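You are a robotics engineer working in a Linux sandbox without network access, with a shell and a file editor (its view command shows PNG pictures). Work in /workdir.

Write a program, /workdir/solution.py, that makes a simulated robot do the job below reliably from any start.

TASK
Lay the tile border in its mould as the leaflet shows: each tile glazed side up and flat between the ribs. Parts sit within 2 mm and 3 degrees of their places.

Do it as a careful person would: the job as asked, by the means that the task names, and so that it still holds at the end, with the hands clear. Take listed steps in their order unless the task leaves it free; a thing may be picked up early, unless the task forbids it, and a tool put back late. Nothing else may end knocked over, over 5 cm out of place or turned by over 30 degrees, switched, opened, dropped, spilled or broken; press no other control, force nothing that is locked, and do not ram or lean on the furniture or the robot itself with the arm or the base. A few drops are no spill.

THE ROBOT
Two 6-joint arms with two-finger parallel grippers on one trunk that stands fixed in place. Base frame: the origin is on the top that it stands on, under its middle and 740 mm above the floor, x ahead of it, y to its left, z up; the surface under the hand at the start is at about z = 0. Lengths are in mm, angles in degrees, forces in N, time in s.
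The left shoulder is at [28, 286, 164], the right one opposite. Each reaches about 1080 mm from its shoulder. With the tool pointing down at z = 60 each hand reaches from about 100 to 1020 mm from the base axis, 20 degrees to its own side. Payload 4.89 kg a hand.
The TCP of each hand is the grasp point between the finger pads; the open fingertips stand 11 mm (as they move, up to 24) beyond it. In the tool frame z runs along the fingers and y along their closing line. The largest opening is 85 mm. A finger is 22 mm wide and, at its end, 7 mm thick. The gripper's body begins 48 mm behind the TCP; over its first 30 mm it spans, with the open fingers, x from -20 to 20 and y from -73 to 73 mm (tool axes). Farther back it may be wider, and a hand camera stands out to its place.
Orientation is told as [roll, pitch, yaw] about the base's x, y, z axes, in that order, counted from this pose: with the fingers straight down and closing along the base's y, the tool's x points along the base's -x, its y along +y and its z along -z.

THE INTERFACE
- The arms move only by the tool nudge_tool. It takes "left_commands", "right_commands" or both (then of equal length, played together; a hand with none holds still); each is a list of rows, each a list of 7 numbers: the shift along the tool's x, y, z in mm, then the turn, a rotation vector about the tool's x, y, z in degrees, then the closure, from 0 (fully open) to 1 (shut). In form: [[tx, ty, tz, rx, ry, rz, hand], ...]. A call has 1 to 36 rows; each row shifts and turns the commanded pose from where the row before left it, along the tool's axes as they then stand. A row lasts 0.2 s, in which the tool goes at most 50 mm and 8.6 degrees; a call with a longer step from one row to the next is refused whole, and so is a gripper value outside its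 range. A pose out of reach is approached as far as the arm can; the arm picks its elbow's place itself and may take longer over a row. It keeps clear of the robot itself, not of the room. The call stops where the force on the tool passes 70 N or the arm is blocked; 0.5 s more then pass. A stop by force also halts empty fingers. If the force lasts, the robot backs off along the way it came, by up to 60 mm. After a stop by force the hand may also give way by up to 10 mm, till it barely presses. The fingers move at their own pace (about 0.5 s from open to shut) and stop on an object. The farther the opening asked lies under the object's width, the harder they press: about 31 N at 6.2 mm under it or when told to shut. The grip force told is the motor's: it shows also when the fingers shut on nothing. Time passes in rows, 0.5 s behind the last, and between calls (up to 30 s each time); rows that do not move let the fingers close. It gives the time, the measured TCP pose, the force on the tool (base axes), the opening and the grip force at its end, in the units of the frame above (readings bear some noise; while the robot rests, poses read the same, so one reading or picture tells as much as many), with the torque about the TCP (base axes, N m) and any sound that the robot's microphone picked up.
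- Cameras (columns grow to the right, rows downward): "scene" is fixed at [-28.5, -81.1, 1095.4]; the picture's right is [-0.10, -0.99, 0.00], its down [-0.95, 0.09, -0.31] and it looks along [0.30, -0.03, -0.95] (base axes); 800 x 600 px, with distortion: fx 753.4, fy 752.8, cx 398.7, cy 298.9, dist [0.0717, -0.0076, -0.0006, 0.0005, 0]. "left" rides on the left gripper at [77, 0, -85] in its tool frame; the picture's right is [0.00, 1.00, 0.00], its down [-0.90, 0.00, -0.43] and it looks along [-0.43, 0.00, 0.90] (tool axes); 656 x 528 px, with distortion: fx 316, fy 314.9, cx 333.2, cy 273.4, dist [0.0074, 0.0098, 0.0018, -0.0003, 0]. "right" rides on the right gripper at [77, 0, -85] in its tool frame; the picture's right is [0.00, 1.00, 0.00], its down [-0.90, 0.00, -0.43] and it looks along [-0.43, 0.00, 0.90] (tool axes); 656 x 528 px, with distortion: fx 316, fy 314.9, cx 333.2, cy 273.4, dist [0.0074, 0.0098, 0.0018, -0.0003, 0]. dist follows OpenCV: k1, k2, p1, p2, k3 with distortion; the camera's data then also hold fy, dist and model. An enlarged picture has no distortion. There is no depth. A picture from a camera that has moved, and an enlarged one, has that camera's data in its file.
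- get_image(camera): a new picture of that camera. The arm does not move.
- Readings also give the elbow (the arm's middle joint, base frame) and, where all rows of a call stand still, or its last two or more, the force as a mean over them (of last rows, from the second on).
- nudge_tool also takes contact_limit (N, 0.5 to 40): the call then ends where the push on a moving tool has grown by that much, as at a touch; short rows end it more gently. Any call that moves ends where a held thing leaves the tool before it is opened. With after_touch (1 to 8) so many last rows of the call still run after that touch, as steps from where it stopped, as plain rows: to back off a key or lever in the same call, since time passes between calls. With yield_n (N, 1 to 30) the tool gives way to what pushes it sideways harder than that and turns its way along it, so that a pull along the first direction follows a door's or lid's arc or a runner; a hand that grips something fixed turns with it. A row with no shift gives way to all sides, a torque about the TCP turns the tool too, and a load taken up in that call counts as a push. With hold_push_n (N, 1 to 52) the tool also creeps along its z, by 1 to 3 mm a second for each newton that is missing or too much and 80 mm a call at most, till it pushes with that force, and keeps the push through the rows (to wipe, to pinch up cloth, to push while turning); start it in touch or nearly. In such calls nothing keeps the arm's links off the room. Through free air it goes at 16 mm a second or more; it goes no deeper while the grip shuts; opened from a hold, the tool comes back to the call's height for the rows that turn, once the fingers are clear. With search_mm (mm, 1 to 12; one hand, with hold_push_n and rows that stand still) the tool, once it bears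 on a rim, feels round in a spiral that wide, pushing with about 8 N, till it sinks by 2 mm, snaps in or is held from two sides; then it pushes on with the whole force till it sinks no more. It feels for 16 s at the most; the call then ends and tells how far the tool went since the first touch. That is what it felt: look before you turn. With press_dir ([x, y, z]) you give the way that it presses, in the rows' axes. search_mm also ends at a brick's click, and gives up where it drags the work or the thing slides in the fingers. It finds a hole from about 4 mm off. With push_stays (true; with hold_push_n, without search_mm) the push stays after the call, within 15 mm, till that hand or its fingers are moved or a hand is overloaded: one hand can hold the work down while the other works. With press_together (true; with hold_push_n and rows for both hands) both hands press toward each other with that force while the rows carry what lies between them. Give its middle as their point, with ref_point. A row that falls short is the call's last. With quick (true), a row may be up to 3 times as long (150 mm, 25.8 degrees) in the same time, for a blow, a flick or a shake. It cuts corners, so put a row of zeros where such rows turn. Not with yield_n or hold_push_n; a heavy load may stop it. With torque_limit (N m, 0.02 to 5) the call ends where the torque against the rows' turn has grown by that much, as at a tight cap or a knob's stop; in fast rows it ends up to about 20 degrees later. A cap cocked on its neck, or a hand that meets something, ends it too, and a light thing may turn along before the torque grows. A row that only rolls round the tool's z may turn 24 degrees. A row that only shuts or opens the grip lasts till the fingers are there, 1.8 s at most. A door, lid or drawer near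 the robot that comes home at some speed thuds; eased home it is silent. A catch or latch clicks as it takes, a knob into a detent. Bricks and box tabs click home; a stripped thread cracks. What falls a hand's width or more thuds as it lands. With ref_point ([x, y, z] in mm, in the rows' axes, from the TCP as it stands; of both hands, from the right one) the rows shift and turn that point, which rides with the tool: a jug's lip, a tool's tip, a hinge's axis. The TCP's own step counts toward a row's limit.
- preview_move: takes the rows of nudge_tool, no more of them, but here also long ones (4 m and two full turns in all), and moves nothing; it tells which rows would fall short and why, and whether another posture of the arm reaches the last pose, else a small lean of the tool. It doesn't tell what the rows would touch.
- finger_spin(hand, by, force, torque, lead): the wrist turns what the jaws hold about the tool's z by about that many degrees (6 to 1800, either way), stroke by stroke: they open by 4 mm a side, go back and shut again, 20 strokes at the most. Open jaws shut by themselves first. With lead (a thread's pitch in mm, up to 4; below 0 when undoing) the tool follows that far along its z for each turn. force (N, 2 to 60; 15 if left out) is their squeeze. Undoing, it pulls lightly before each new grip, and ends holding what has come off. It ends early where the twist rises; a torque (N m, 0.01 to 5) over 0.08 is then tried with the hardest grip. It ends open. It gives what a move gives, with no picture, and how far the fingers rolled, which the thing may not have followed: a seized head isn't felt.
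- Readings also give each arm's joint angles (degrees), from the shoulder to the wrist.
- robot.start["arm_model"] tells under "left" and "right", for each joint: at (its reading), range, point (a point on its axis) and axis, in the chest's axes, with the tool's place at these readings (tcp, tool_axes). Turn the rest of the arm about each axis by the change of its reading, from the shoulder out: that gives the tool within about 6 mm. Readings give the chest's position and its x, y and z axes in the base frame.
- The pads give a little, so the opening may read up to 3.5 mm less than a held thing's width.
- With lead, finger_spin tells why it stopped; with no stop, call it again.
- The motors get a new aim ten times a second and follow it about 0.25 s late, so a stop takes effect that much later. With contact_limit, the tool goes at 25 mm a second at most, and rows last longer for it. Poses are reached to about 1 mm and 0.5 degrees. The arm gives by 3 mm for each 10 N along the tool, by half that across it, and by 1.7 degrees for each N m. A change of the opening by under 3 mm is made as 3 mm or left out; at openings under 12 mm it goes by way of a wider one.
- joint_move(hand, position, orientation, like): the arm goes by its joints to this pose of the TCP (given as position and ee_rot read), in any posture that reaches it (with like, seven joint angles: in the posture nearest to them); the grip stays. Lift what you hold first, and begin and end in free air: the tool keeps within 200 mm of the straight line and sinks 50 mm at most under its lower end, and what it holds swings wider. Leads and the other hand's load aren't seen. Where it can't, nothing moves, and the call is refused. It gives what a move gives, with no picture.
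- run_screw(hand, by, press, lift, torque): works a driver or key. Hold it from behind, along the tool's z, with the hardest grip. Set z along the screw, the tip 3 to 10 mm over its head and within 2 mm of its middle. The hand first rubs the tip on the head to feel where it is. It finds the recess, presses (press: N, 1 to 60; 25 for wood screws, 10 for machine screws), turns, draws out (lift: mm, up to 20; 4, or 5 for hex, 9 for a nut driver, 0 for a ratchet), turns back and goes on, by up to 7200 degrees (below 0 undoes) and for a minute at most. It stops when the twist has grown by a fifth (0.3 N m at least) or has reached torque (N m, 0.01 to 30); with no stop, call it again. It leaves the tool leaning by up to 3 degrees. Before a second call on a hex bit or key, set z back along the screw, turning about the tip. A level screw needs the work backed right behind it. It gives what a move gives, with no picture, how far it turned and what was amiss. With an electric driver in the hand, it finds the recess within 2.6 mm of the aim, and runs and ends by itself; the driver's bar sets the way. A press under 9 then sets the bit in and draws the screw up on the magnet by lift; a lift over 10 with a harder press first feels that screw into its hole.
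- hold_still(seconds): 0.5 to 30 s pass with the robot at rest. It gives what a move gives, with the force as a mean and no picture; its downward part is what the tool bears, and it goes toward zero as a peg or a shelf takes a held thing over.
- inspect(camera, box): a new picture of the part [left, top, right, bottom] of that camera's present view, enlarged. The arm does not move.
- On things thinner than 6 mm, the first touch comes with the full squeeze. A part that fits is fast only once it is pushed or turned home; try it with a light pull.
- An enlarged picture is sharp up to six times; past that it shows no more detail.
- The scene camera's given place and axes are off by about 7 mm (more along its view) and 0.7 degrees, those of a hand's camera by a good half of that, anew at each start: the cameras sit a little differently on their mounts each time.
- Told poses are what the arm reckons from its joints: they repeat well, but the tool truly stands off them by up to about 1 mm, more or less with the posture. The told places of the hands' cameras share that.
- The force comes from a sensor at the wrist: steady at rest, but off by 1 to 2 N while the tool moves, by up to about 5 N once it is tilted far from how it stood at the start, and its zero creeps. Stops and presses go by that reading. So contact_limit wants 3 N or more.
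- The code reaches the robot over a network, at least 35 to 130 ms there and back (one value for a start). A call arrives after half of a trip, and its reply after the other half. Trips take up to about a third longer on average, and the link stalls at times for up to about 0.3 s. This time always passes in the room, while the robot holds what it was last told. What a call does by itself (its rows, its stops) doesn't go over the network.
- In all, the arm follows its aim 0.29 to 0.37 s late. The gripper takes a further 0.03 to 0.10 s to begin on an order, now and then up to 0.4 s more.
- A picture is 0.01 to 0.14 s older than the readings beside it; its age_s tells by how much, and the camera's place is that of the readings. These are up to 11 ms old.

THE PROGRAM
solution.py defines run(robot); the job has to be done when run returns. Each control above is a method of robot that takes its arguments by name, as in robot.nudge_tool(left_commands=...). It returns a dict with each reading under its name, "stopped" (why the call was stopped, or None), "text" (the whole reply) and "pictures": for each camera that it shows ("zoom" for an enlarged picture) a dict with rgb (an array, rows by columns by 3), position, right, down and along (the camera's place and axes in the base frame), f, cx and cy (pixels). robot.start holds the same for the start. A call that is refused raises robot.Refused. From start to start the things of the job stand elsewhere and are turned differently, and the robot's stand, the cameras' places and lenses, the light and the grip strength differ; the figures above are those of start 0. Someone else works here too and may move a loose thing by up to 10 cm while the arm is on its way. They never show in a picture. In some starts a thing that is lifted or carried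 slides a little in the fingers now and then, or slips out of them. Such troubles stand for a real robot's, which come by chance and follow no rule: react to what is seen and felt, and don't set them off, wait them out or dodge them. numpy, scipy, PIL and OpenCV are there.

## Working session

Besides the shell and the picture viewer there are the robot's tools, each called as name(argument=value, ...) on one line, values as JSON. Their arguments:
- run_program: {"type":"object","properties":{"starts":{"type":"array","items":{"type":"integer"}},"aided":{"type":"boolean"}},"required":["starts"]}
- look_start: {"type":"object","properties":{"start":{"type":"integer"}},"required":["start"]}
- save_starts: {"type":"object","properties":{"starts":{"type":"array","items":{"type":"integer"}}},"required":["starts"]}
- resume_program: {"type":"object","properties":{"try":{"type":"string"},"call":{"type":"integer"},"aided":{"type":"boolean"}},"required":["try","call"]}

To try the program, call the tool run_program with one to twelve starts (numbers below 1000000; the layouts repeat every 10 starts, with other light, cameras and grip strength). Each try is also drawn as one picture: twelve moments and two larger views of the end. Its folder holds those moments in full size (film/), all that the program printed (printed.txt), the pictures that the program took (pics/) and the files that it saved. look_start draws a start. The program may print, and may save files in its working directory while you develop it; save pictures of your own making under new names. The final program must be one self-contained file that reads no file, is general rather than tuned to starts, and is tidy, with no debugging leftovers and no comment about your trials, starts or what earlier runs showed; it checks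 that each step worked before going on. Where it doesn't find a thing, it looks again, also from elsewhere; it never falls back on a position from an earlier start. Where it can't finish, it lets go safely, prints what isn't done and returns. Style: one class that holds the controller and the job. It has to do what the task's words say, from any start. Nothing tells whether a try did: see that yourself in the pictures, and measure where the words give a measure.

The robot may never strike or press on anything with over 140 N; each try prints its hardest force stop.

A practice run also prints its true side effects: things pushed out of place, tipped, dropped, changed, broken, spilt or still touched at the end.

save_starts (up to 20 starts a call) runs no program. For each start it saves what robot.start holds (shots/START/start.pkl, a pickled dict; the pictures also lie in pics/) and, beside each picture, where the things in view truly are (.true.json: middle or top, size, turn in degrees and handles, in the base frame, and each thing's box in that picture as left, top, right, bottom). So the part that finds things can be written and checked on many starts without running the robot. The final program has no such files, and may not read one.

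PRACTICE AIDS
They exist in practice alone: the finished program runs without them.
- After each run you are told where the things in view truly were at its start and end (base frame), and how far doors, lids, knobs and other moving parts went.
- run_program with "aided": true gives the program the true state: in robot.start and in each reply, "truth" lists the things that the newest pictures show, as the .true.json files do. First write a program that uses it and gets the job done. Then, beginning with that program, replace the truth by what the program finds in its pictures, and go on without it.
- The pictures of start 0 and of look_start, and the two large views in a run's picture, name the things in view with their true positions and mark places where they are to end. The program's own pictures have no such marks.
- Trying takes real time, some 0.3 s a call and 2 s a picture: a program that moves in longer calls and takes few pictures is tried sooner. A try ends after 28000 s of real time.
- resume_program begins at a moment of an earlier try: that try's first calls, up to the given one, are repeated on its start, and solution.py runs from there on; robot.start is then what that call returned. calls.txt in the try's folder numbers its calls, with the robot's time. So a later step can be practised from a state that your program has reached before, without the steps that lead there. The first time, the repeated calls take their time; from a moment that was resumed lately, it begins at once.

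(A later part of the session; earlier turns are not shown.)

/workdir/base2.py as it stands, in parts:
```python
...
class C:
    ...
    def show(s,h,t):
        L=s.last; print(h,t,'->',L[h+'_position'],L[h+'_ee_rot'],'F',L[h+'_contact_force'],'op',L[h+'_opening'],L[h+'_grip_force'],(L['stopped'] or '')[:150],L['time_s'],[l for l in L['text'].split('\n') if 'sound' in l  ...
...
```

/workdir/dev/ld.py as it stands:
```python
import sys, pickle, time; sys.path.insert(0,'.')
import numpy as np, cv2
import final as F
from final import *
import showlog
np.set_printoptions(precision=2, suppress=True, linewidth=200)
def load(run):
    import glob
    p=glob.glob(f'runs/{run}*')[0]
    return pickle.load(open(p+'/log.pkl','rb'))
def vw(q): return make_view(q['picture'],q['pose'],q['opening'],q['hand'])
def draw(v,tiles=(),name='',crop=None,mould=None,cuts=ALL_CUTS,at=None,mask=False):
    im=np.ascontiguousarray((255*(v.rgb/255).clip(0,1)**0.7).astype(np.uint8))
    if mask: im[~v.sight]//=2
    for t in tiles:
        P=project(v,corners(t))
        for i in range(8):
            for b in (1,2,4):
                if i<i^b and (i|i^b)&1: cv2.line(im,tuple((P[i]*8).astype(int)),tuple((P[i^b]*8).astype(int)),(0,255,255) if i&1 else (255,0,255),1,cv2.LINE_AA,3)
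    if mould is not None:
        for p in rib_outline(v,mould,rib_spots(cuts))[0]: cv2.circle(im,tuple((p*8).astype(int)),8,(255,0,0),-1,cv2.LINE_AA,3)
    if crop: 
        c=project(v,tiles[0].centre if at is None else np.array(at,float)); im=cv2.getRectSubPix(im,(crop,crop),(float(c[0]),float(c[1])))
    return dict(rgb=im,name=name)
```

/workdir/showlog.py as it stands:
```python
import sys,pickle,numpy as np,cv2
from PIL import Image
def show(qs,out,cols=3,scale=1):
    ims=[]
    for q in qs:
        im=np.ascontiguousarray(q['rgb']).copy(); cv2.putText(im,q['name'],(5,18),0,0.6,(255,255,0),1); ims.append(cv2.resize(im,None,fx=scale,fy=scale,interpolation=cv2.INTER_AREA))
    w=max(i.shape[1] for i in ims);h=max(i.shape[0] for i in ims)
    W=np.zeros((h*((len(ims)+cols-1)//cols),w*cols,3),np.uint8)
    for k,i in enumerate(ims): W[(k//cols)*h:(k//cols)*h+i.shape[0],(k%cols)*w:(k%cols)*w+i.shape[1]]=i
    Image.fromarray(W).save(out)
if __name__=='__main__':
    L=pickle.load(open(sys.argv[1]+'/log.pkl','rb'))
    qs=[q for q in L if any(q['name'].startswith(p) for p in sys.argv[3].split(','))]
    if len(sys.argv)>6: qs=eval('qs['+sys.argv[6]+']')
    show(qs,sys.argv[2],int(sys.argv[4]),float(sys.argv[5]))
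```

run_program(starts=[1])

```text
start 1: the program ran to its end; ended at 640 s after 496 calls; force stops 0; side effects: none; picture: runs/008_start1/film.png
truly, at the start (base frame, mm): mosaic mould middle [244.0, 13.0, 16.0], turned -92.0 degrees; square yellow tile middle [353.0, 285.0, 15.0], turned -92.0 degrees; narrow red tile middle [252.0, -222.0, 15.0], turned -92.0 degrees; square green tile middle [266.0, 207.0, 15.0], turned -92.0 degrees; narrow brown tile middle [351.0, -164.0, 15.0], turned 179.0 degrees; narrow red tile middle [165.0, -275.0, 15.0], turned -92.0 degrees; narrow green tile middle [169.0, -165.0, 15.0], turned -92.0 degrees; square black tile middle [184.0, 290.0, 15.0], turned -92.0 degrees; square brown tile middle [351.0, 205.0, 15.0], turned -92.0 degrees; narrow red tile middle [335.0, -280.0, 15.0], turned -92.0 degrees; narrow black tile middle [167.0, -220.0, 15.0], turned -92.0 degrees; narrow green tile middle [254.0, -167.0, 15.0], turned -92.0 degrees; square yellow tile middle [268.0, 287.0, 15.0], turned -92.0 degrees; narrow red tile middle [337.0, -225.0, 15.0], turned -92.0 degrees; narrow yellow tile middle [250.0, -277.0, 15.0], turned -92.0 degrees; leaflet middle [550.0, -428.0, 133.0], turned -85.0 degrees
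truly, at the end (base frame, mm): mosaic mould middle [244.0, 13.0, 16.0], turned -92.0 degrees; square yellow tile middle [280.0, 116.0, 25.0], turned -92.0 degrees; narrow red tile middle [225.0, 53.0, 25.0], turned -92.0 degrees; square green tile middle [277.0, 39.0, 25.0], turned -92.0 degrees; narrow brown tile middle [276.0, -1.0, 25.0], turned -92.0 degrees; narrow red tile middle [221.0, -77.0, 25.0], turned -92.0 degrees; narrow green tile middle [228.0, 131.0, 25.0], turned -92.0 degrees; square black tile middle [272.0, -91.0, 25.0], turned -92.0 degrees; narrow green tile middle [223.0, 1.0, 25.0], turned -92.0 degrees; square brown tile middle [227.0, 92.0, 25.0], turned -92.0 degrees; narrow red tile middle [275.0, -26.0, 25.0], turned 88.0 degrees; narrow black tile middle [224.0, 27.0, 25.0], turned -91.0 degrees; narrow green tile middle [274.0, -53.0, 25.0], turned -92.0 degrees; square yellow tile middle [222.0, -38.0, 25.0], turned -92.0 degrees; narrow red tile middle [278.0, 77.0, 25.0], turned -92.0 degrees; narrow yellow tile middle [220.0, -103.0, 25.0], turned -92.0 degrees
solution.py:826: RuntimeWarning: invalid value encountered in arccos
  grip.cost = (self.strain(hand, pose) + 0.3 * np.degrees(np.arccos(-way[2])) + 3 * (3 - depth)
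scans 3 seats 15 shifts 7 lost 0 real 1052
```

```bash
cd /workdir && grep -v '^   mv' runs/008_start1/trace.txt | cut -c1-200 | head -260
```

```text
> sight_mould right t 5.2
   pic 0
< sight_mould [252.3   8.3  19.  -91.6]
> calibrate_hand right [252.3   8.3  19.  -91.6] t 7.6
   pic 1
   mould fit([253.7   9.3  15.4 -91.5] 0.84 n170) d [-0.  0.  0.  0.]
   pic 2
   pic 3
   pic 4
   pic 5
   cal 5 [[ 3.4 -3.6 -5.7 -0.3 -0.   0.2], [249.6  12.9  19.  -91.8], 0.17]
   mould fit([249.5  12.9  19.3 -91.7] 0.85 n170) d [-0.1  0.   0.3  0.1]
   mould fit([249.4  13.1  19.6 -91.8] 0.74 n154) d [-0.1  0.2  0.6 -0. ]
   mould fit([249.5  12.9  18.9 -91.8] 0.76 n166) d [-0.  -0.  -0.1 -0. ]
   mould fit([249.7  13.1  18.6 -91.8] 0.80 n104) d [ 0.1  0.2 -0.4 -0. ]
   mould fit([249.7  12.9  18.9 -91.8] 0.85 n119) d [ 0.1 -0.  -0.1 -0. ]
< touch 19.20
   cal 5 [[ 3.4 -3.5 -5.9 -0.3 -0.   0.2], [249.6  12.9  19.2 -91.8], 0.16]
< calibrate_hand True
> calibrate_hand left [249.6  12.9  19.  -91.8] t 32.3
   pic 6
   mould fit([244.6  12.4  28.9 -92.1] 0.85 n170) d [-0.  0. -0.  0.]
   pic 7
   pic 8
   pic 9
   pic 10
   cal 5 [[-0.4  1.  10.9 -0.1  0.2 -0.3], [250.5  12.6  19.  -91.7], 0.22]
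   mould fit([250.5  12.5  19.5 -91.7] 0.85 n170) d [ 0.  -0.1  0.5  0. ]
   mould fit([250.5  12.8  19.5 -91.8] 0.77 n149) d [-0.   0.2  0.5 -0. ]
   mould fit([250.2  12.7  18.9 -91.8] 0.75 n150) d [-0.3  0.2 -0.1 -0. ]
   mould fit([250.7  12.7  18.7 -91.8] 0.80 n98) d [ 0.2  0.1 -0.3 -0. ]
   mould fit([250.7  12.5  18.4 -91.7] 0.83 n111) d [ 0.2 -0.  -0.6  0. ]
< touch 19.00
   cal 5 [[-0.4  1.  10.9 -0.1  0.2 -0.3], [250.5  12.6  19.  -91.7], 0.22]
< calibrate_hand True
> read_leaflet t 62.0
   pic 11
< read_leaflet True
> scan right [ 264.6 -202.1] 330 False t 67.5
   pic 12
   pic 13
   pic 14
   find 0 [('yellow', np.float64(49.0)), ('red', np.float64(23.0)), ('green', np.float64(49.0)), ('brown', np.float64(23.0)), ('red', np.float64(23.0)), ('green', np.float64(23.0)), ('black', np.float
       red23 [ 166.  -274.9   15. ] yaw -91.9 tilt 0.0 e0.66 c1.00
       red23 [ 252.9 -223.1   15. ] yaw -91.8 tilt 0.0 e0.70 c1.00
       red23 [ 336.1 -280.1   15. ] yaw -91.8 tilt 0.0 e0.67 c1.00
       red23 [ 337.7 -225.8   15. ] yaw 88.0 tilt 0.0 e0.68 c1.00
       brown23 [ 351.9 -164.8   15. ] yaw -1.6 tilt 0.0 e0.64 c1.00
       yellow23 [ 251.2 -278.2   15. ] yaw 87.2 tilt 0.0 e0.71 c0.98
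       green23 [ 254.6 -168.    15. ] yaw 88.4 tilt 0.0 e0.65 c1.00
       green23 [ 169.8 -165.3   15. ] yaw -91.6 tilt 0.0 e0.62 c0.92
       black23 [ 169.3 -220.2   15. ] yaw -91.6 tilt 0.0 e0.54 c0.50
> scan left [264.6 227.9] 330 False t 79.3
   pic 15
   pic 16
   pic 17
   find 1 [('yellow', np.float64(49.0)), ('green', np.float64(49.0)), ('black', np.float64(49.0)), ('brown', np.float64(49.0)), ('green', np.float64(23.0)), ('yellow', np.float64(49.0))] 3.9s
       brown49 [351.5 205.3  15. ] yaw -2.2 tilt 0.0 e0.63 c1.00
       yellow49 [269.  287.5  15. ] yaw 88.0 tilt 0.0 e0.73 c0.99
       yellow49 [354.4 284.7  15. ] yaw -2.2 tilt 0.0 e0.70 c1.00
       green49 [266.5 207.9  15. ] yaw -1.7 tilt 0.0 e0.64 c1.00
       green23 [181.4 210.3  15. ] yaw 88.9 tilt 0.0 e0.61 c0.91
       black49 [189.4 289.9  15. ] yaw 88.4 tilt 0.0 e0.48 c0.55
> try_cell cell(yellow,-104.0,26.0) t 98.2
> lay left yellow49 [354.4 284.7  15. ] yaw -2.2 tilt 0.0 e0.70 c1.00 grip(w49.0 d3 op66.0 sqTrue) cell(yellow,-104.0,26.0) 88.22 t 98.2
> pick left yellow49 [354.4 284.7  15. ] yaw -2.2 tilt 0.0 e0.70 c1.00 grip(w49.0 d3 op66.0 sqTrue) t 98.2
   pic 18
   fit yellow49 [353.2 284.8  15. ] yaw -1.7 tilt 0.0 e0.69 c1.00 d [-1.2  0.1  0. ]
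< pick [ 0.1 -0.  18.3]
< carry True
   pic 19
   fit yellow49 [279.4 116.5  43.5] yaw 88.2 tilt 0.2 e0.70 c0.82 d [ 0.9  0.3 -0.7]
< see_held yellow49 [279.3 116.2  43.9] yaw 88.2 tilt 0.2
   mould fit([250.2  13.5  19.  -91.8] 0.83 n48) d [0.6 0.6 0.  0. ]
> seat left cell(yellow,-104.0,26.0) yellow49 [279.3 116.6  25. ] yaw -91.8 tilt 0.0 88.25 t 122.0
< touch 31.20
   pic 20
> try_cell cell(red,-65.0,26.0) t 130.2
> lay right red23 [ 337.7 -225.8   15. ] yaw 88.0 tilt 0.0 e0.68 c1.00 grip(w49.0 d3 op66.0 sqTrue) cell(red,-65.0,26.0) 88.25 t 134.1
> pick right red23 [ 337.7 -225.8   15. ] yaw 88.0 tilt 0.0 e0.68 c1.00 grip(w49.0 d3 op66.0 sqTrue) t 134.1
   pic 21
   fit red23 [ 337.  -225.6   15. ] yaw 88.3 tilt 0.0 e0.63 c1.00 d [-0.7  0.1  0. ]
< pick [ 0.1  0.  18.2]
< carry True
   pic 22
   fit red23 [278.9  80.5  41.7] yaw 88.3 tilt 0.3 e0.63 c0.98 d [ 0.5  2.4 -2.7]
< see_held red23 [278.8  78.2  44.4] yaw 88.3 tilt 0.3
   mould fit([249.9  12.7  18.9 -91.8] 0.86 n65) d [-0.3 -0.8 -0.1 -0. ]
> seat right cell(red,-65.0,26.0) red23 [277.9  76.9  25. ] yaw -91.8 tilt 0.0 88.21 t 151.7
< touch 31.00
   pic 23
> try_cell cell(green,-26.0,26.0) t 159.2
> lay left green49 [266.5 207.9  15. ] yaw -1.7 tilt 0.0 e0.64 c1.00 grip(w49.0 d3 op66.0 sqTrue) cell(green,-26.0,26.0) 88.21 t 162.8
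> pick left green49 [266.5 207.9  15. ] yaw -1.7 tilt 0.0 e0.64 c1.00 grip(w49.0 d3 op66.0 sqTrue) t 162.8
   pic 24
   fit green49 [266.  206.9  15. ] yaw -1.8 tilt 0.0 e0.61 c1.00 d [-0.5 -1.   0. ]
< pick [ 0.6 -0.  18. ]
< carry True
   pic 25
   fit green49 [276.5  37.2  43.1] yaw 87.9 tilt 0.3 e0.64 c0.93 d [ 0.7  0.7 -0.9]
< see_held green49 [276.6  36.4  44. ] yaw 87.9 tilt 0.3
   mould fit([249.8  13.2  19.  -91.8] 0.86 n56) d [-0.1  0.5 -0.   0. ]
> seat left cell(green,-26.0,26.0) green49 [276.6  38.4  25. ] yaw -91.8 tilt 0.0 88.23 t 178.4
< touch 31.30
   pic 26
> try_cell cell(brown,13.0,26.0) t 185.9
> lay right brown23 [ 351.9 -164.8   15. ] yaw -1.6 tilt 0.0 e0.64 c1.00 grip(w49.0 d3 op66.0 sqTrue) cell(brown,13.0,26.0) 88.23 t 189.5
> pick right brown23 [ 351.9 -164.8   15. ] yaw -1.6 tilt 0.0 e0.64 c1.00 grip(w49.0 d3 op66.0 sqTrue) t 189.5
   pic 27
   fit brown23 [ 350.9 -164.    15. ] yaw -1.4 tilt 0.0 e0.64 c1.00 d [-1.   0.8  0. ]
< pick [ 0.3  0.  18.5]
< carry True
   pic 28
   fit brown23 [275.9   1.7  41. ] yaw 88.4 tilt 0.2 e0.63 c0.89 d [ 0.2  2.2 -3.3]
< see_held brown23 [276.   -0.5  43.9] yaw 88.4 tilt 0.2
   mould fit([249.5  12.7  18.9 -91.8] 0.81 n69) d [-0.3 -0.5 -0.1 -0. ]
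> seat right cell(brown,13.0,26.0) brown23 [275.1  -1.1  25. ] yaw -91.8 tilt 0.0 88.19 t 205.8
< touch 30.60
   pic 29
> try_cell cell(red,39.0,26.0) t 213.6
> lay right red23 [ 336.1 -280.1   15. ] yaw -91.8 tilt 0.0 e0.67 c1.00 grip(w49.0 d3 op66.0 sqTrue) cell(red,39.0,26.0) 88.19 t 213.6
> pick right red23 [ 336.1 -280.1   15. ] yaw -91.8 tilt 0.0 e0.67 c1.00 grip(w49.0 d3 op66.0 sqTrue) t 213.6
   pic 30
   fit red23 [ 335.6 -279.1   15. ] yaw -92.0 tilt 0.0 e0.63 c1.00 d [-0.5  1.   0. ]
< pick [-0.1  0.  18.2]
< carry True
   pic 31
   fit red23 [274.5 -25.3  42. ] yaw 88.1 tilt 0.1 e0.57 c1.00 d [ 0.   2.1 -2.1]
< see_held red23 [274.6 -27.4  44.1] yaw 88.1 tilt 0.1
   mould fit([249.4  12.8  19.  -91.8] 0.81 n62) d [-0.1  0.1 -0.  -0. ]
> seat right cell(red,39.0,26.0) red23 [274.2 -27.   25. ] yaw -91.8 tilt 0.0 88.17 t 235.9
< touch 30.90
   pic 32
> try_cell cell(green,65.0,26.0) t 243.5
> lay right green23 [ 254.6 -168.    15. ] yaw 88.4 tilt 0.0 e0.65 c1.00 grip(w49.0 d3 op66.0 sqTrue) cell(green,65.0,26.0) 88.17 t 243.5
> pick right green23 [ 254.6 -168.    15. ] yaw 88.4 tilt 0.0 e0.65 c1.00 grip(w49.0 d3 op66.0 sqTrue) t 243.5
   pic 33
   fit green23 [ 253.8 -167.9   15. ] yaw 88.3 tilt 0.0 e0.58 c1.00 d [-0.8  0.1  0. ]
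< pick [ 0.3 -0.  18.6]
< carry True
   pic 34
   fit green23 [273.3 -51.6  42.1] yaw 88.1 tilt 0.3 e0.58 c0.93 d [ 0.2  1.6 -2.4]
< see_held green23 [273.2 -53.2  44.2] yaw 88.1 tilt 0.3
   mould fit([249.4  12.6  18.9 -91.8] 0.85 n47) d [-0.  -0.2 -0.1 -0. ]
> seat right cell(green,65.0,26.0) green23 [273.3 -53.2  25. ] yaw -91.8 tilt 0.0 88.16 t 257.5
< touch 30.80
   pic 35
> try_cell cell(black,104.0,26.0) t 265.7
> shift black49 [189.4 289.9  15. ] yaw 88.4 tilt 0.0 e0.48 c0.55 t 269.4
> pick left black49 [189.4 289.9  15. ] yaw 88.4 tilt 0.0 e0.48 c0.55 grip(w49.0 d2 op66.0 sqFalse) t 269.4
   pic 36
   fit black49 [183.3 289.6  15. ] yaw 88.1 tilt 0.0 e0.52 c0.79 d [-6.1 -0.3  0. ]
> refind black49 [189.4 289.9  15. ] yaw 88.4 tilt 0.0 e0.48 c0.55 t 274.4
> scan left [189.4 289.9] 220 True t 274.4
   pic 37
   pic 38
   pic 39
   find 2 [('black', np.float64(49.0))] 13.3s
       black49 [184.5 290.5  15. ] yaw -0.7 tilt 0.0 e0.54 c0.65
< shift True
> try_cell cell(black,104.0,26.0) t 286.2
> shift black49 [184.5 290.5  15. ] yaw -0.7 tilt 0.0 e0.54 c0.65 t 286.2
> pick left black49 [184.5 290.5  15. ] yaw -0.7 tilt 0.0 e0.54 c0.65 grip(w49.0 d2 op66.0 sqFalse) t 286.2
   pic 40
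   fit black49 [183.2 289.6  15. ] yaw -2.2 tilt 0.0 e0.53 c0.80 d [-1.3 -0.9  0. ]
< pick [ 6.2 -0.  19.7]
> set_down left black49 [183.2 289.6  15. ] yaw -2.2 tilt 0.0 e0.54 c0.65 grip(w49.0 d2 op66.0 sqFalse) [261.  201.   34.9   0.  -25.   89.3] black49 [261.1 203.6  15. ] yaw -0.7 tilt 0.0 t 313.7
< carry True
< shift True
> try_cell cell(black,104.0,26.0) t 320.4
> lay left black49 [261.1 203.6  15. ] yaw -0.7 tilt 0.0 grip(w49.0 d3 op66.0 sqTrue) cell(black,104.0,26.0) 88.16 t 320.4
> pick left black49 [261.1 203.6  15. ] yaw -0.7 tilt 0.0 grip(w49.0 d3 op66.0 sqTrue) t 320.4
   pic 41
   fit black49 [262.1 203.8  15. ] yaw -0.4 tilt 0.0 e0.62 c0.86 d [1.  0.2 0. ]
< pick [ 0.3 -0.  18.3]
< carry True
   pic 42
   fit black49 [ 275.1 -100.8   50.1] yaw 88.3 tilt 0.1 e0.37 c0.70 d [ 3.4 -8.   6.9]
< see_held black49 [272.5 -92.8  39.5] yaw 88.3 tilt 0.1
   mould fit([249.7  13.2  19.  -91.9] 0.71 n31) d [ 0.3  0.6 -0.  -0. ]
> seat left cell(black,104.0,26.0) black49 [272.3 -91.6  25. ] yaw -91.9 tilt 0.0 88.14 t 335.9
< touch 31.30
   pic 43
> try_cell cell(green,-117.0,-26.0) t 343.5
> lay right green23 [ 169.8 -165.3   15. ] yaw -91.6 tilt 0.0 e0.62 c0.92 grip(w49.0 d3 op66.0 sqTrue) cell(green,-117.0,-26.0) 88.14 t 347.2
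> pick right green23 [ 169.8 -165.3   15. ] yaw -91.6 tilt 0.0 e0.62 c0.92 grip(w49.0 d3 op66.0 sqTrue) t 347.2
   pic 44
   fit green23 [ 169.  -164.8   15. ] yaw -91.5 tilt 0.0 e0.57 c1.00 d [-0.8  0.5  0. ]
< pick [ 0.2 -0.  18.9]
< carry True
   pic 45
   fit green23 [227.9 129.9  43.5] yaw 88.5 tilt 0.1 e0.64 c1.00 d [ 0.2 -0.8 -0.3]
< see_held green23 [227.9 130.7  42.3] yaw 88.5 tilt 0.1
   mould fit([249.7  12.7  19.  -91.8] 1.00 n31) d [ 0.  -0.5  0.   0. ]
> seat right cell(green,-117.0,-26.0) green23 [227.5 130.5  25. ] yaw -91.8 tilt 0.0 88.16 t 363.6
< touch 30.70
   pic 46
> try_cell cell(brown,-78.0,-26.0) t 371.5
> lay left brown49 [351.5 205.3  15. ] yaw -2.2 tilt 0.0 e0.63 c1.00 grip(w49.0 d3 op66.0 sqTrue) cell(brown,-78.0,-26.0) 88.16 t 375.6
> pick left brown49 [351.5 205.3  15. ] yaw -2.2 tilt 0.0 e0.63 c1.00 grip(w49.0 d3 op66.0 sqTrue) t 375.6
   pic 47
   fit brown49 [350.7 204.5  15. ] yaw -1.5 tilt 0.0 e0.61 c1.00 d [-0.8 -0.7  0. ]
< pick [ 0.2 -0.  18.4]
< carry True
   pic 48
   fit brown49 [226.   91.9  42.8] yaw 88.4 tilt 0.1 e0.63 c0.93 d [ 0.6  0.7 -0.6]
< see_held brown49 [226.1  91.2  43.4] yaw 88.4 tilt 0.1
   mould fit([249.7  13.4  19.  -91.8] 1.00 n27) d [ 0.   0.7 -0.   0. ]
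> seat left cell(brown,-78.0,-26.0) brown49 [226.2  92.2  25. ] yaw -91.8 tilt 0.0 88.16 t 391.3
< touch 31.00
   pic 49
> try_cell cell(red,-39.0,-26.0) t 398.8
> lay right red23 [ 252.9 -223.1   15. ] yaw -91.8 tilt 0.0 e0.70 c1.00 grip(w49.0 d3 op66.0 sqTrue) cell(red,-39.0,-26.0) 88.16 t 402.5
> pick right red23 [ 252.9 -223.1   15. ] yaw -91.8 tilt 0.0 e0.70 c1.00 grip(w49.0 d3 op66.0 sqTrue) t 402.5
   pic 50
   fit red23 [ 252.  -222.9   15. ] yaw -91.3 tilt 0.0 e0.63 c1.00 d [-0.9  0.2  0. ]
< pick [ 0.5  0.  18.4]
< carry True
   pic 51
   fit red23 [226.2  54.5  41.6] yaw 87.8 tilt 0.2 e0.60 c0.97 d [ 0.1  1.8 -2.4]
< see_held red23 [226.2  52.7  44. ] yaw 87.8 tilt 0.2
   mould fit([249.5  12.9  19.  -91.8] 0.91 n35) d [-0.2 -0.6 -0.   0. ]
> seat right cell(red,-39.0,-26.0) red23 [224.8  52.7  25. ] yaw -91.8 tilt 0.0 88.18 t 419.3
< touch 30.80
   pic 52
> try_cell cell(black,-13.0,-26.0) t 427.5
> shift black23 [ 169.3 -220.2   15. ] yaw -91.6 tilt 0.0 e0.54 c0.50 t 427.5
> pick right black23 [ 169.3 -220.2   15. ] yaw -91.6 tilt 0.0 e0.54 c0.50 grip(w49.0 d3 op66.0 sqFalse) t 427.5
   pic 53
   fit black23 [ 167.  -219.7   15. ] yaw -91.9 tilt 0.0 e0.68 c0.77 d [-2.3  0.5  0. ]
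< pick [-6.4  0.  19.2]
> set_down right black23 [ 167.  -219.7   15. ] yaw -91.9 tilt 0.0 e0.54 c0.50 grip(w49.0 d3 op66.0 sqFalse) [ 221.1 -181.4   34.1    0.    15.    88.4] black23 [ 221.1 -180.4   15. ] yaw -91.6 tilt 0
< carry True
< shift True
> try_cell cell(black,-13.0,-26.0) t 443.1
> lay right black23 [ 221.1 -180.4   15. ] yaw -91.6 tilt 0.0 grip(w49.0 d3 op66.0 sqTrue) cell(black,-13.0,-26.0) 88.18 t 443.1
> pick right black23 [ 221.1 -180.4   15. ] yaw -91.6 tilt 0.0 grip(w49.0 d3 op66.0 sqTrue) t 443.1
   pic 54
   fit black23 [ 221.6 -180.7   15. ] yaw -91.3 tilt 0.0 e0.58 c0.75 d [ 0.5 -0.4  0. ]
< pick [-0.1  0.  18.7]
< carry True
   pic 55
   fit black23 [221.1  31.   38.1] yaw 87.9 tilt 0.2 e0.54 c0.46 d [-2.7  4.6 -5.5]
< see_held black23 [224.   26.4  43.6] yaw 87.9 tilt 0.2
   mould fit([249.6  12.9  19.  -91.8] 1.00 n30) d [0.1 0.1 0.  0. ]
> seat right cell(black,-13.0,-26.0) black23 [224.   26.7  25. ] yaw -91.8 tilt 0.0 88.21 t 456.9
< touch 30.90
   pic 56
> try_cell cell(green,13.0,-26.0) t 465.0
> shift green23 [181.4 210.3  15. ] yaw 88.9 tilt 0.0 e0.61 c0.91 t 468.7
> pick left green23 [181.4 210.3  15. ] yaw 88.9 tilt 0.0 e0.61 c0.91 grip(w49.0 d3 op66.0 sqFalse) t 468.7
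   pic 57
   fit green23 [180.7 210.1  15. ] yaw 90.3 tilt 0.0 e0.54 c1.00 d [-0.7 -0.2  0. ]
< pick [ 5.8 -0.  17.8]
> set_down left green23 [180.7 210.1  15. ] yaw 90.3 tilt 0.0 e0.61 c0.91 grip(w49.0 d3 op66.0 sqFalse) [245.1 204.7  34.1  -0.  -15.   88.9] green23 [245.1 203.6  15. ] yaw 88.9 tilt 0.0 t 479.2
< carry True
< shift True
> try_cell cell(green,13.0,-26.0) t 485.5
> lay left green23 [245.1 203.6  15. ] yaw 88.9 tilt 0.0 grip(w49.0 d3 op66.0 sqTrue) cell(green,13.0,-26.0) 88.21 t 485.5
> pick left green23 [245.1 203.6  15. ] yaw 88.9 tilt 0.0 grip(w49.0 d3 op66.0 sqTrue) t 485.5
```

View /workdir/runs/008_start1/film.png

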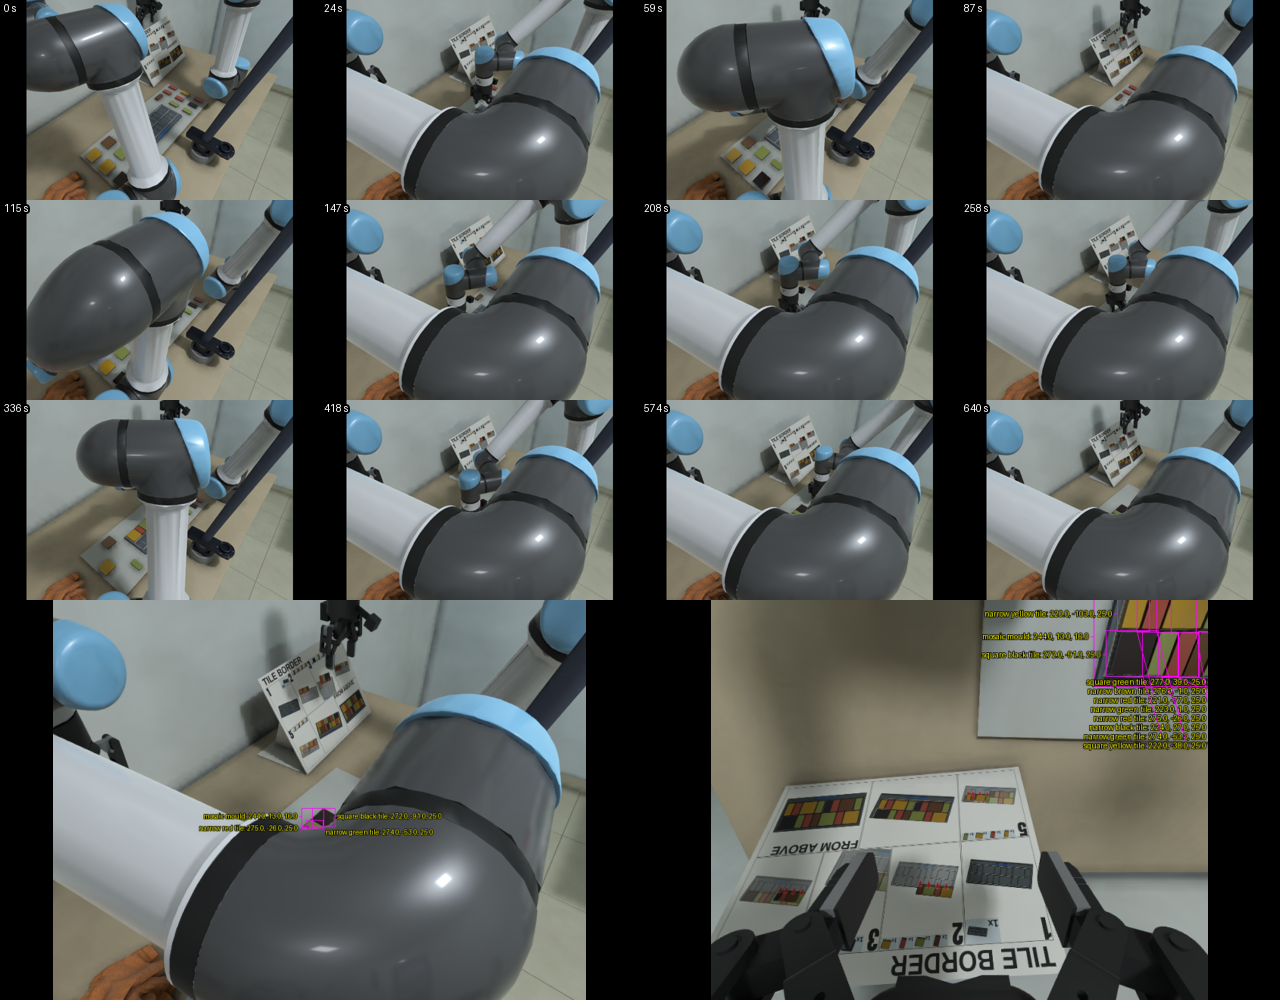

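```bash
cd /workdir && grep -v '^   mv' runs/008_start1/trace.txt | cut -c1-200 | tail -n +261; sed -n '/try_cell cell(brown,-78/,/try_cell cell(black,-13/p' runs/008_start1/trace.txt | cut -c1-220; cut -c1-100 runs/008_start1/calls.txt | awk '{print $3,$4}' | sort | uniq -c | sort -rn | head; head -5 runs/008_start1/calls.txt | cut -c1-200
```

```text
   pic 58
   fit green23 [245.4 203.3  15. ] yaw 87.3 tilt 0.0 e0.60 c1.00 d [ 0.3 -0.3  0. ]
< pick [-0.1 -0.  18.5]
< carry True
   pic 59
   fit green23 [223.7   0.1  43.9] yaw 88.3 tilt 0.1 e0.54 c0.92 d [ 0.4 -0.6 -0. ]
< see_held green23 [223.9   0.7  43.1] yaw 88.3 tilt 0.1
   mould fit([249.5  13.2  19.  -91.8] 1.00 n36) d [-0.1  0.3 -0.   0. ]
> seat left cell(green,13.0,-26.0) green23 [223.1   1.   25. ] yaw -91.8 tilt 0.0 88.23 t 500.3
< touch 31.20
   pic 60
> try_cell cell(yellow,52.0,-26.0) t 507.8
> shift yellow49 [269.  287.5  15. ] yaw 88.0 tilt 0.0 e0.73 c0.99 t 507.8
> pick left yellow49 [269.  287.5  15. ] yaw 88.0 tilt 0.0 e0.73 c0.99 grip(w49.0 d3 op66.0 sqFalse) t 507.8
   pic 61
   fit yellow49 [268.4 287.1  15. ] yaw 88.2 tilt 0.0 e0.65 c1.00 d [-0.6 -0.4  0. ]
< pick [ 5.4  0.  18.7]
> set_down left yellow49 [268.4 287.1  15. ] yaw 88.2 tilt 0.0 e0.73 c0.99 grip(w49.0 d3 op66.0 sqFalse) [301.1 268.7  34.1  -0.  -15.   88. ] yellow49 [301.1 267.6  15. ] yaw 88.0 tilt 0.0 t 517.8
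< carry True
< shift True
> try_cell cell(yellow,52.0,-26.0) t 523.9
> lay left yellow49 [301.1 267.6  15. ] yaw 88.0 tilt 0.0 grip(w49.0 d3 op66.0 sqTrue) cell(yellow,52.0,-26.0) 88.23 t 523.9
> pick left yellow49 [301.1 267.6  15. ] yaw 88.0 tilt 0.0 grip(w49.0 d3 op66.0 sqTrue) t 523.9
   pic 62
   fit yellow49 [301.5 268.8  15. ] yaw 88.1 tilt 0.0 e0.69 c1.00 d [0.4 1.2 0. ]
< pick [ 0.2  0.  18.7]
< carry True
   pic 63
   fit yellow49 [223.6 -38.9  42. ] yaw 88.5 tilt 0.2 e0.67 c0.83 d [ 0.8 -0.2 -0.4]
< see_held yellow49 [223.5 -38.7  41.7] yaw 88.5 tilt 0.2
   mould fit([250.1  13.   19.  -91.8] 0.92 n24) d [ 0.6 -0.1  0.   0. ]
> seat left cell(yellow,52.0,-26.0) yellow49 [222.5 -38.1  25. ] yaw -91.8 tilt 0.0 88.24 t 538.1
< touch 31.20
   pic 64
> try_cell cell(red,91.0,-26.0) t 545.7
> shift red23 [ 166.  -274.9   15. ] yaw -91.9 tilt 0.0 e0.66 c1.00 t 549.6
> pick right red23 [ 166.  -274.9   15. ] yaw -91.9 tilt 0.0 e0.66 c1.00 grip(w49.0 d2 op66.0 sqFalse) t 549.6
   pic 65
   fit red23 [ 165.5 -274.7   15. ] yaw -91.8 tilt 0.0 e0.76 c1.00 d [-0.5  0.1  0. ]
< pick [-6.7 -0.  19. ]
> set_down right red23 [ 165.5 -274.7   15. ] yaw -91.8 tilt 0.0 e0.66 c1.00 grip(w49.0 d2 op66.0 sqFalse) [ 237.2 -193.7   34.9    0.    25.    88.1] red23 [ 237.1 -196.4   15. ] yaw -91.9 tilt 0.0 t
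< carry True
< shift True
> try_cell cell(red,91.0,-26.0) t 567.5
> lay right red23 [ 237.1 -196.4   15. ] yaw -91.9 tilt 0.0 grip(w49.0 d3 op66.0 sqTrue) cell(red,91.0,-26.0) 88.24 t 567.5
> pick right red23 [ 237.1 -196.4   15. ] yaw -91.9 tilt 0.0 grip(w49.0 d3 op66.0 sqTrue) t 567.5
   pic 66
   fit red23 [ 237.  -195.5   15. ] yaw -91.2 tilt 0.0 e0.64 c1.00 d [-0.1  0.8  0. ]
< pick [ 0.2  0.  17.8]
< carry True
   pic 67
   fit red23 [221.3 -77.8  42.7] yaw 88.1 tilt 0.4 e0.63 c1.00 d [-0.  -0.3 -0.8]
< see_held red23 [221.4 -77.5  42.3] yaw 88.1 tilt 0.4
   mould fit([249.3  12.8  19.  -91.8] 1.00 n21) d [-0.8 -0.2  0.  -0.1]
> seat right cell(red,91.0,-26.0) red23 [220.4 -77.3  25. ] yaw -91.8 tilt 0.0 88.17 t 581.1
< touch 30.80
   pic 68
> try_cell cell(yellow,117.0,-26.0) t 588.7
> shift yellow23 [ 251.2 -278.2   15. ] yaw 87.2 tilt 0.0 e0.71 c0.98 t 588.7
> pick right yellow23 [ 251.2 -278.2   15. ] yaw 87.2 tilt 0.0 e0.71 c0.98 grip(w49.0 d3 op66.0 sqFalse) t 588.7
   pic 69
   fit yellow23 [ 250.4 -277.2   15. ] yaw 88.2 tilt 0.0 e0.72 c1.00 d [-0.8  0.9  0. ]
< pick [-5.6  0.  18. ]
> set_down right yellow23 [ 250.4 -277.2   15. ] yaw 88.2 tilt 0.0 e0.71 c0.98 grip(w49.0 d3 op66.0 sqFalse) [ 285.  -245.4   34.1    0.    15.    87.2] yellow23 [ 285.1 -244.4   15. ] yaw 87.2 tilt 0
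< carry True
< shift True
> try_cell cell(yellow,117.0,-26.0) t 604.8
> lay right yellow23 [ 285.1 -244.4   15. ] yaw 87.2 tilt 0.0 grip(w49.0 d3 op66.0 sqTrue) cell(yellow,117.0,-26.0) 88.17 t 604.8
> pick right yellow23 [ 285.1 -244.4   15. ] yaw 87.2 tilt 0.0 grip(w49.0 d3 op66.0 sqTrue) t 604.8
   pic 70
   fit yellow23 [ 285.2 -245.2   15. ] yaw 87.6 tilt 0.0 e0.67 c1.00 d [ 0.1 -0.9  0. ]
< pick [-0.3  0.  18.9]
< carry True
   pic 71
   fit yellow23 [ 219.1 -103.2   43.5] yaw 88.4 tilt 0.2 e0.68 c0.96 d [-0.  -0.2 -0.5]
< see_held yellow23 [ 219.2 -103.1   43.2] yaw 88.4 tilt 0.2
   mould fit([249.2  12.   19.  -91.8] 1.00 n12) d [-0.1 -0.8 -0.   0. ]
> seat right cell(yellow,117.0,-26.0) yellow23 [ 219.5 -104.1   25. ] yaw -91.8 tilt 0.0 88.18 t 618.6
< touch 30.80
   pic 72
> check_border t 626.3
   pic 73
   pic 74
   pic 75
   share yellow 0.81
   share green 0.58
   share brown 0.54
   share yellow 0.62
> try_cell cell(brown,-78.0,-26.0) t 371.5
   mv r [ 400. -330.  330.    0.    0.    0.] err [-0.8  0.4 -0.1  0.  -0.1  0.1] op 65.9 F [0.0, 0.3, -0.3]  
> lay left brown49 [351.5 205.3  15. ] yaw -2.2 tilt 0.0 e0.63 c1.00 grip(w49.0 d3 op66.0 sqTrue) cell(brown,-78.0,-26.0) 88.16 t 375.6
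> pick left brown49 [351.5 205.3  15. ] yaw -2.2 tilt 0.0 e0.63 c1.00 grip(w49.0 d3 op66.0 sqTrue) t 375.6
   mv l [351.5 205.3  91.2   0.    0.   87.8] err [ 0.2 -0.1 -0.5 -0.1 -0.2  0.2] op 65.9 F [0.1, 0.7, 0.2]  
   pic 47
   fit brown49 [350.7 204.5  15. ] yaw -1.5 tilt 0.0 e0.61 c1.00 d [-0.8 -0.7  0. ]
   mv l [350.7 204.5  63.2   0.    0.   88.5] err [ 0.1  0.8 -0.4  0.3  0.1 -0. ] op 65.9 F [-0.2, 0.7, 0.7]  
   mv l [350.7 204.5  41.2   0.    0.   88.5] err [ 0.2  0.3  0.   0.  -0.2  0.3] op 65.9 F [-0.6, 0.2, 0.5] [4] 
   mv l [350.7 204.5  33.2   0.    0.   88.5] err [-0.   0.2 -0.1  0.  -0.2  0.3] op 65.9 F [0.0, 0.1, 1.1] [4] 
   mv l [350.7 204.6  33.2   0.   -0.1  88.6] err [-0.   0.1  0.2  0.1 -0.1  0.2] op 49.2 F [-0.7, 0.5, 0.4]  
< pick [ 0.2 -0.  18.4]
   mv l [226.2  91.5  62.4   0.    0.   88.2] err [-0.8 -0.1 -0.6 -0.1 -0.1  0.2] op 49.2 F [0.5, 0.7, -1.0]  
< carry True
   pic 48
   fit brown49 [226.   91.9  42.8] yaw 88.4 tilt 0.1 e0.63 c0.93 d [ 0.6  0.7 -0.6]
< see_held brown49 [226.1  91.2  43.4] yaw 88.4 tilt 0.1
   mould fit([249.7  13.4  19.  -91.8] 1.00 n27) d [ 0.   0.7 -0.   0. ]
   mv l [225.6  92.5  54.4   0.    0.   88.2] err [ 0.1 -0.1  0.5 -0.2 -0.1 -0.4] op 49.2 F [0.2, 0.2, -0.1] [4] 
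   mv l [225.6  92.5  41.4   0.    0.   88.2] err [ 0.2  0.2 11.  -0.1 -0.1 -0.4] op 49.2 F [-0.7, -0.1, 1.1] [4] the force on the tool changed by as much as w
   mv l [225.8  92.6  52.4  -0.1  -0.1  87.8] err [0.1 0.  0.  0.3 0.4 0. ] op 56.8 F [0.0, -0.2, 0.7]  
> seat left cell(brown,-78.0,-26.0) brown49 [226.2  92.2  25. ] yaw -91.8 tilt 0.0 88.16 t 391.3
   mv l [226.2  92.2  62.9   0.    0.   88.2] err [ 0.7  0.5 -0.1  0.2  0.3  0.2] op 56.8 F [-0.2, 0.1, 0.0]  
   mv l [226.6  92.4  62.9   0.1   0.1  88.3] err [ 0.2  0.2 -0.1 -0.3 -0.1  0.1] op 23.9 F [0.4, 0.5, -0.2]  
   mv l [226.2  92.2  49.9   0.    0.   88.2] err [ 0.2 -0.4  5.1 -0.2  0.   0.2] op 23.9 F [0.5, 0.2, 1.5] [4] the force on the tool changed by as much as w
   mv l [226.5  91.8  55.   -0.2   0.   88.4] err [ 0.1  0.  -0.1  0.1  0.   0. ] op 23.9 F [0.1, 1.2, 3.8] [6] 
< touch 31.00
   mv l [226.5  91.8  65.   -0.2   0.   88.4] err [-0.3  0.1 -1.5 -0.   0.   0. ] op 23.9 F [-0.4, 0.7, -0.3]  
   mv l [226.2  92.2  95.    0.    0.   88.2] err [ 0.1 -0.3 -0.2  0.2  0.1 -0.4] op 65.9 F [0.0, 0.4, 0.1]  
   pic 49
> try_cell cell(red,-39.0,-26.0) t 398.8
   mv l [400. 330. 330.   0.   0.   0.] err [ 0.6  1.3 -0.4 -0.1  0.3 -0.1] op 65.9 F [-0.2, 0.7, 0.5]  
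> lay right red23 [ 252.9 -223.1   15. ] yaw -91.8 tilt 0.0 e0.70 c1.00 grip(w49.0 d3 op66.0 sqTrue) cell(red,-39.0,-26.0) 88.16 t 402.5
> pick right red23 [ 252.9 -223.1   15. ] yaw -91.8 tilt 0.0 e0.70 c1.00 grip(w49.0 d3 op66.0 sqTrue) t 402.5
   mv r [ 252.9 -223.1   91.2    0.     0.    88.2] err [-0.3  0.7 -0.3 -0.1  0.   0.1] op 65.9 F [-0.4, 0.0, -0.2]  
   pic 50
   fit red23 [ 252.  -222.9   15. ] yaw -91.3 tilt 0.0 e0.63 c1.00 d [-0.9  0.2  0. ]
   mv r [ 252.  -222.9   63.2    0.     0.    88.7] err [ 0.3 -0.3 -0.3 -0.1  0.   0.1] op 65.9 F [-0.1, 0.2, -0.2]  
   mv r [ 252.  -222.9   41.2    0.     0.    88.7] err [ 0.1 -0.3 -0.2 -0.1  0.   0.1] op 65.9 F [-0.4, 0.3, -0.2] [4] 
   mv r [ 252.  -222.9   33.2    0.     0.    88.7] err [ 0.   0.5 -0.  -0.2  0.   0.1] op 65.9 F [-0.4, 0.2, -0.3] [4] 
   mv r [ 252.  -222.7   33.2   -0.1    0.    88.7] err [ 0.   0.3  0.2 -0.1  0.   0.1] op 49.2 F [-0.4, 0.1, 0.1]  
< pick [ 0.5  0.  18.4]
   mv r [225.   53.2  62.4   0.    0.   88.2] err [ 1.2 -0.   0.   0.2  0.  -0.4] op 49.2 F [-0.2, -0.1, -0.7]  
< carry True
   pic 51
   fit red23 [226.2  54.5  41.6] yaw 87.8 tilt 0.2 e0.60 c0.97 d [ 0.1  1.8 -2.4]
< see_held red23 [226.2  52.7  44. ] yaw 87.8 tilt 0.2
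   mould fit([249.5  12.9  19.  -91.8] 0.91 n35) d [-0.2 -0.6 -0.   0. ]
   mv r [224.8  53.2  54.4   0.    0.   88.2] err [ 0.1  0.  -0.5  0.2  0.1  0.1] op 49.2 F [-0.1, 0.3, -0.5] [4] 
   mv r [224.8  53.2  41.4   0.    0.   88.2] err [ 0.2  0.3 11.   0.2  0.1  0.1] op 49.2 F [-0.6, 0.5, 0.1] [4]  the force on the tool changed by as much as 
   mv r [225.   53.5  52.4   0.2   0.1  88.3] err [ 0.   0.  -0.1  0.   0.   0. ] op 58.0 F [-0.3, 0.1, -0.4]  
> seat right cell(red,-39.0,-26.0) red23 [224.8  52.7  25. ] yaw -91.8 tilt 0.0 88.18 t 419.3
   mv r [224.8  52.7  62.9   0.    0.   88.2] err [ 0.5 -0.3 -0.2 -0.2 -0.2 -0.5] op 58.0 F [0.0, 0.5, -0.8]  
   mv r [225.   52.6  62.8  -0.1  -0.1  88. ] err [ 0.3 -0.2 -0.1 -0.1 -0.1 -0.2] op 23.9 F [0.0, 0.6, -0.7]  
   mv r [224.8  52.7  49.9   0.    0.   88.2] err [ 0.6 -0.1  4.9 -0.1 -0.2  0.1] op 23.9 F [-0.2, 0.3, 0.5] [4]  the force on the tool changed by as much as 
   mv r [225.4  52.6  54.8  -0.1  -0.2  88.3] err [-0.1 -0.1 -0.1  0.   0.1  0. ] op 23.9 F [-0.9, -1.3, 7.9] [6] 
< touch 30.80
   mv r [225.3  52.5  64.8  -0.1  -0.2  88.3] err [-0.3 -0.1 -2.9 -0.1 -0.   0. ] op 23.9 F [-0.4, 0.2, -0.5]  
   mv r [224.8  52.7  95.    0.    0.   88.2] err [-0.3  0.3 -0.6  0.1  0.   0.1] op 65.5 F [-0.1, 0.3, -0.3]  
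   pic 52
> try_cell cell(black,-13.0,-26.0) t 427.5
    327 s nudge_tool
     93 s preview_move
     39 s get_image
     37 s inspect
1 2.1 s nudge_tool
2 5.2 s nudge_tool
3 5.3 s preview_move
4 7.6 s nudge_tool
5 7.7 s get_image
```

```bash
cd /workdir && cat > dev/a2.py <<'EOF'
from ld import *
L,FN=load('008')
out=[]
for i in (15,16,17,36,42,55):
    v=vw(L[i]); d=draw(v,name=str(i)); out.append(d)
for i in (15,16,17,36,42,55):
    v=vw(L[i]); out.append(dict(rgb=np.dstack([(v.glaze['black']*255).astype(np.uint8)]*3),name=str(i)))
showlog.show(out[:3]+out[6:9]+out[3:6]+out[9:],'my/a.png',3,0.75)
EOF
python dev/a2.py
```

```text
(no output)
```

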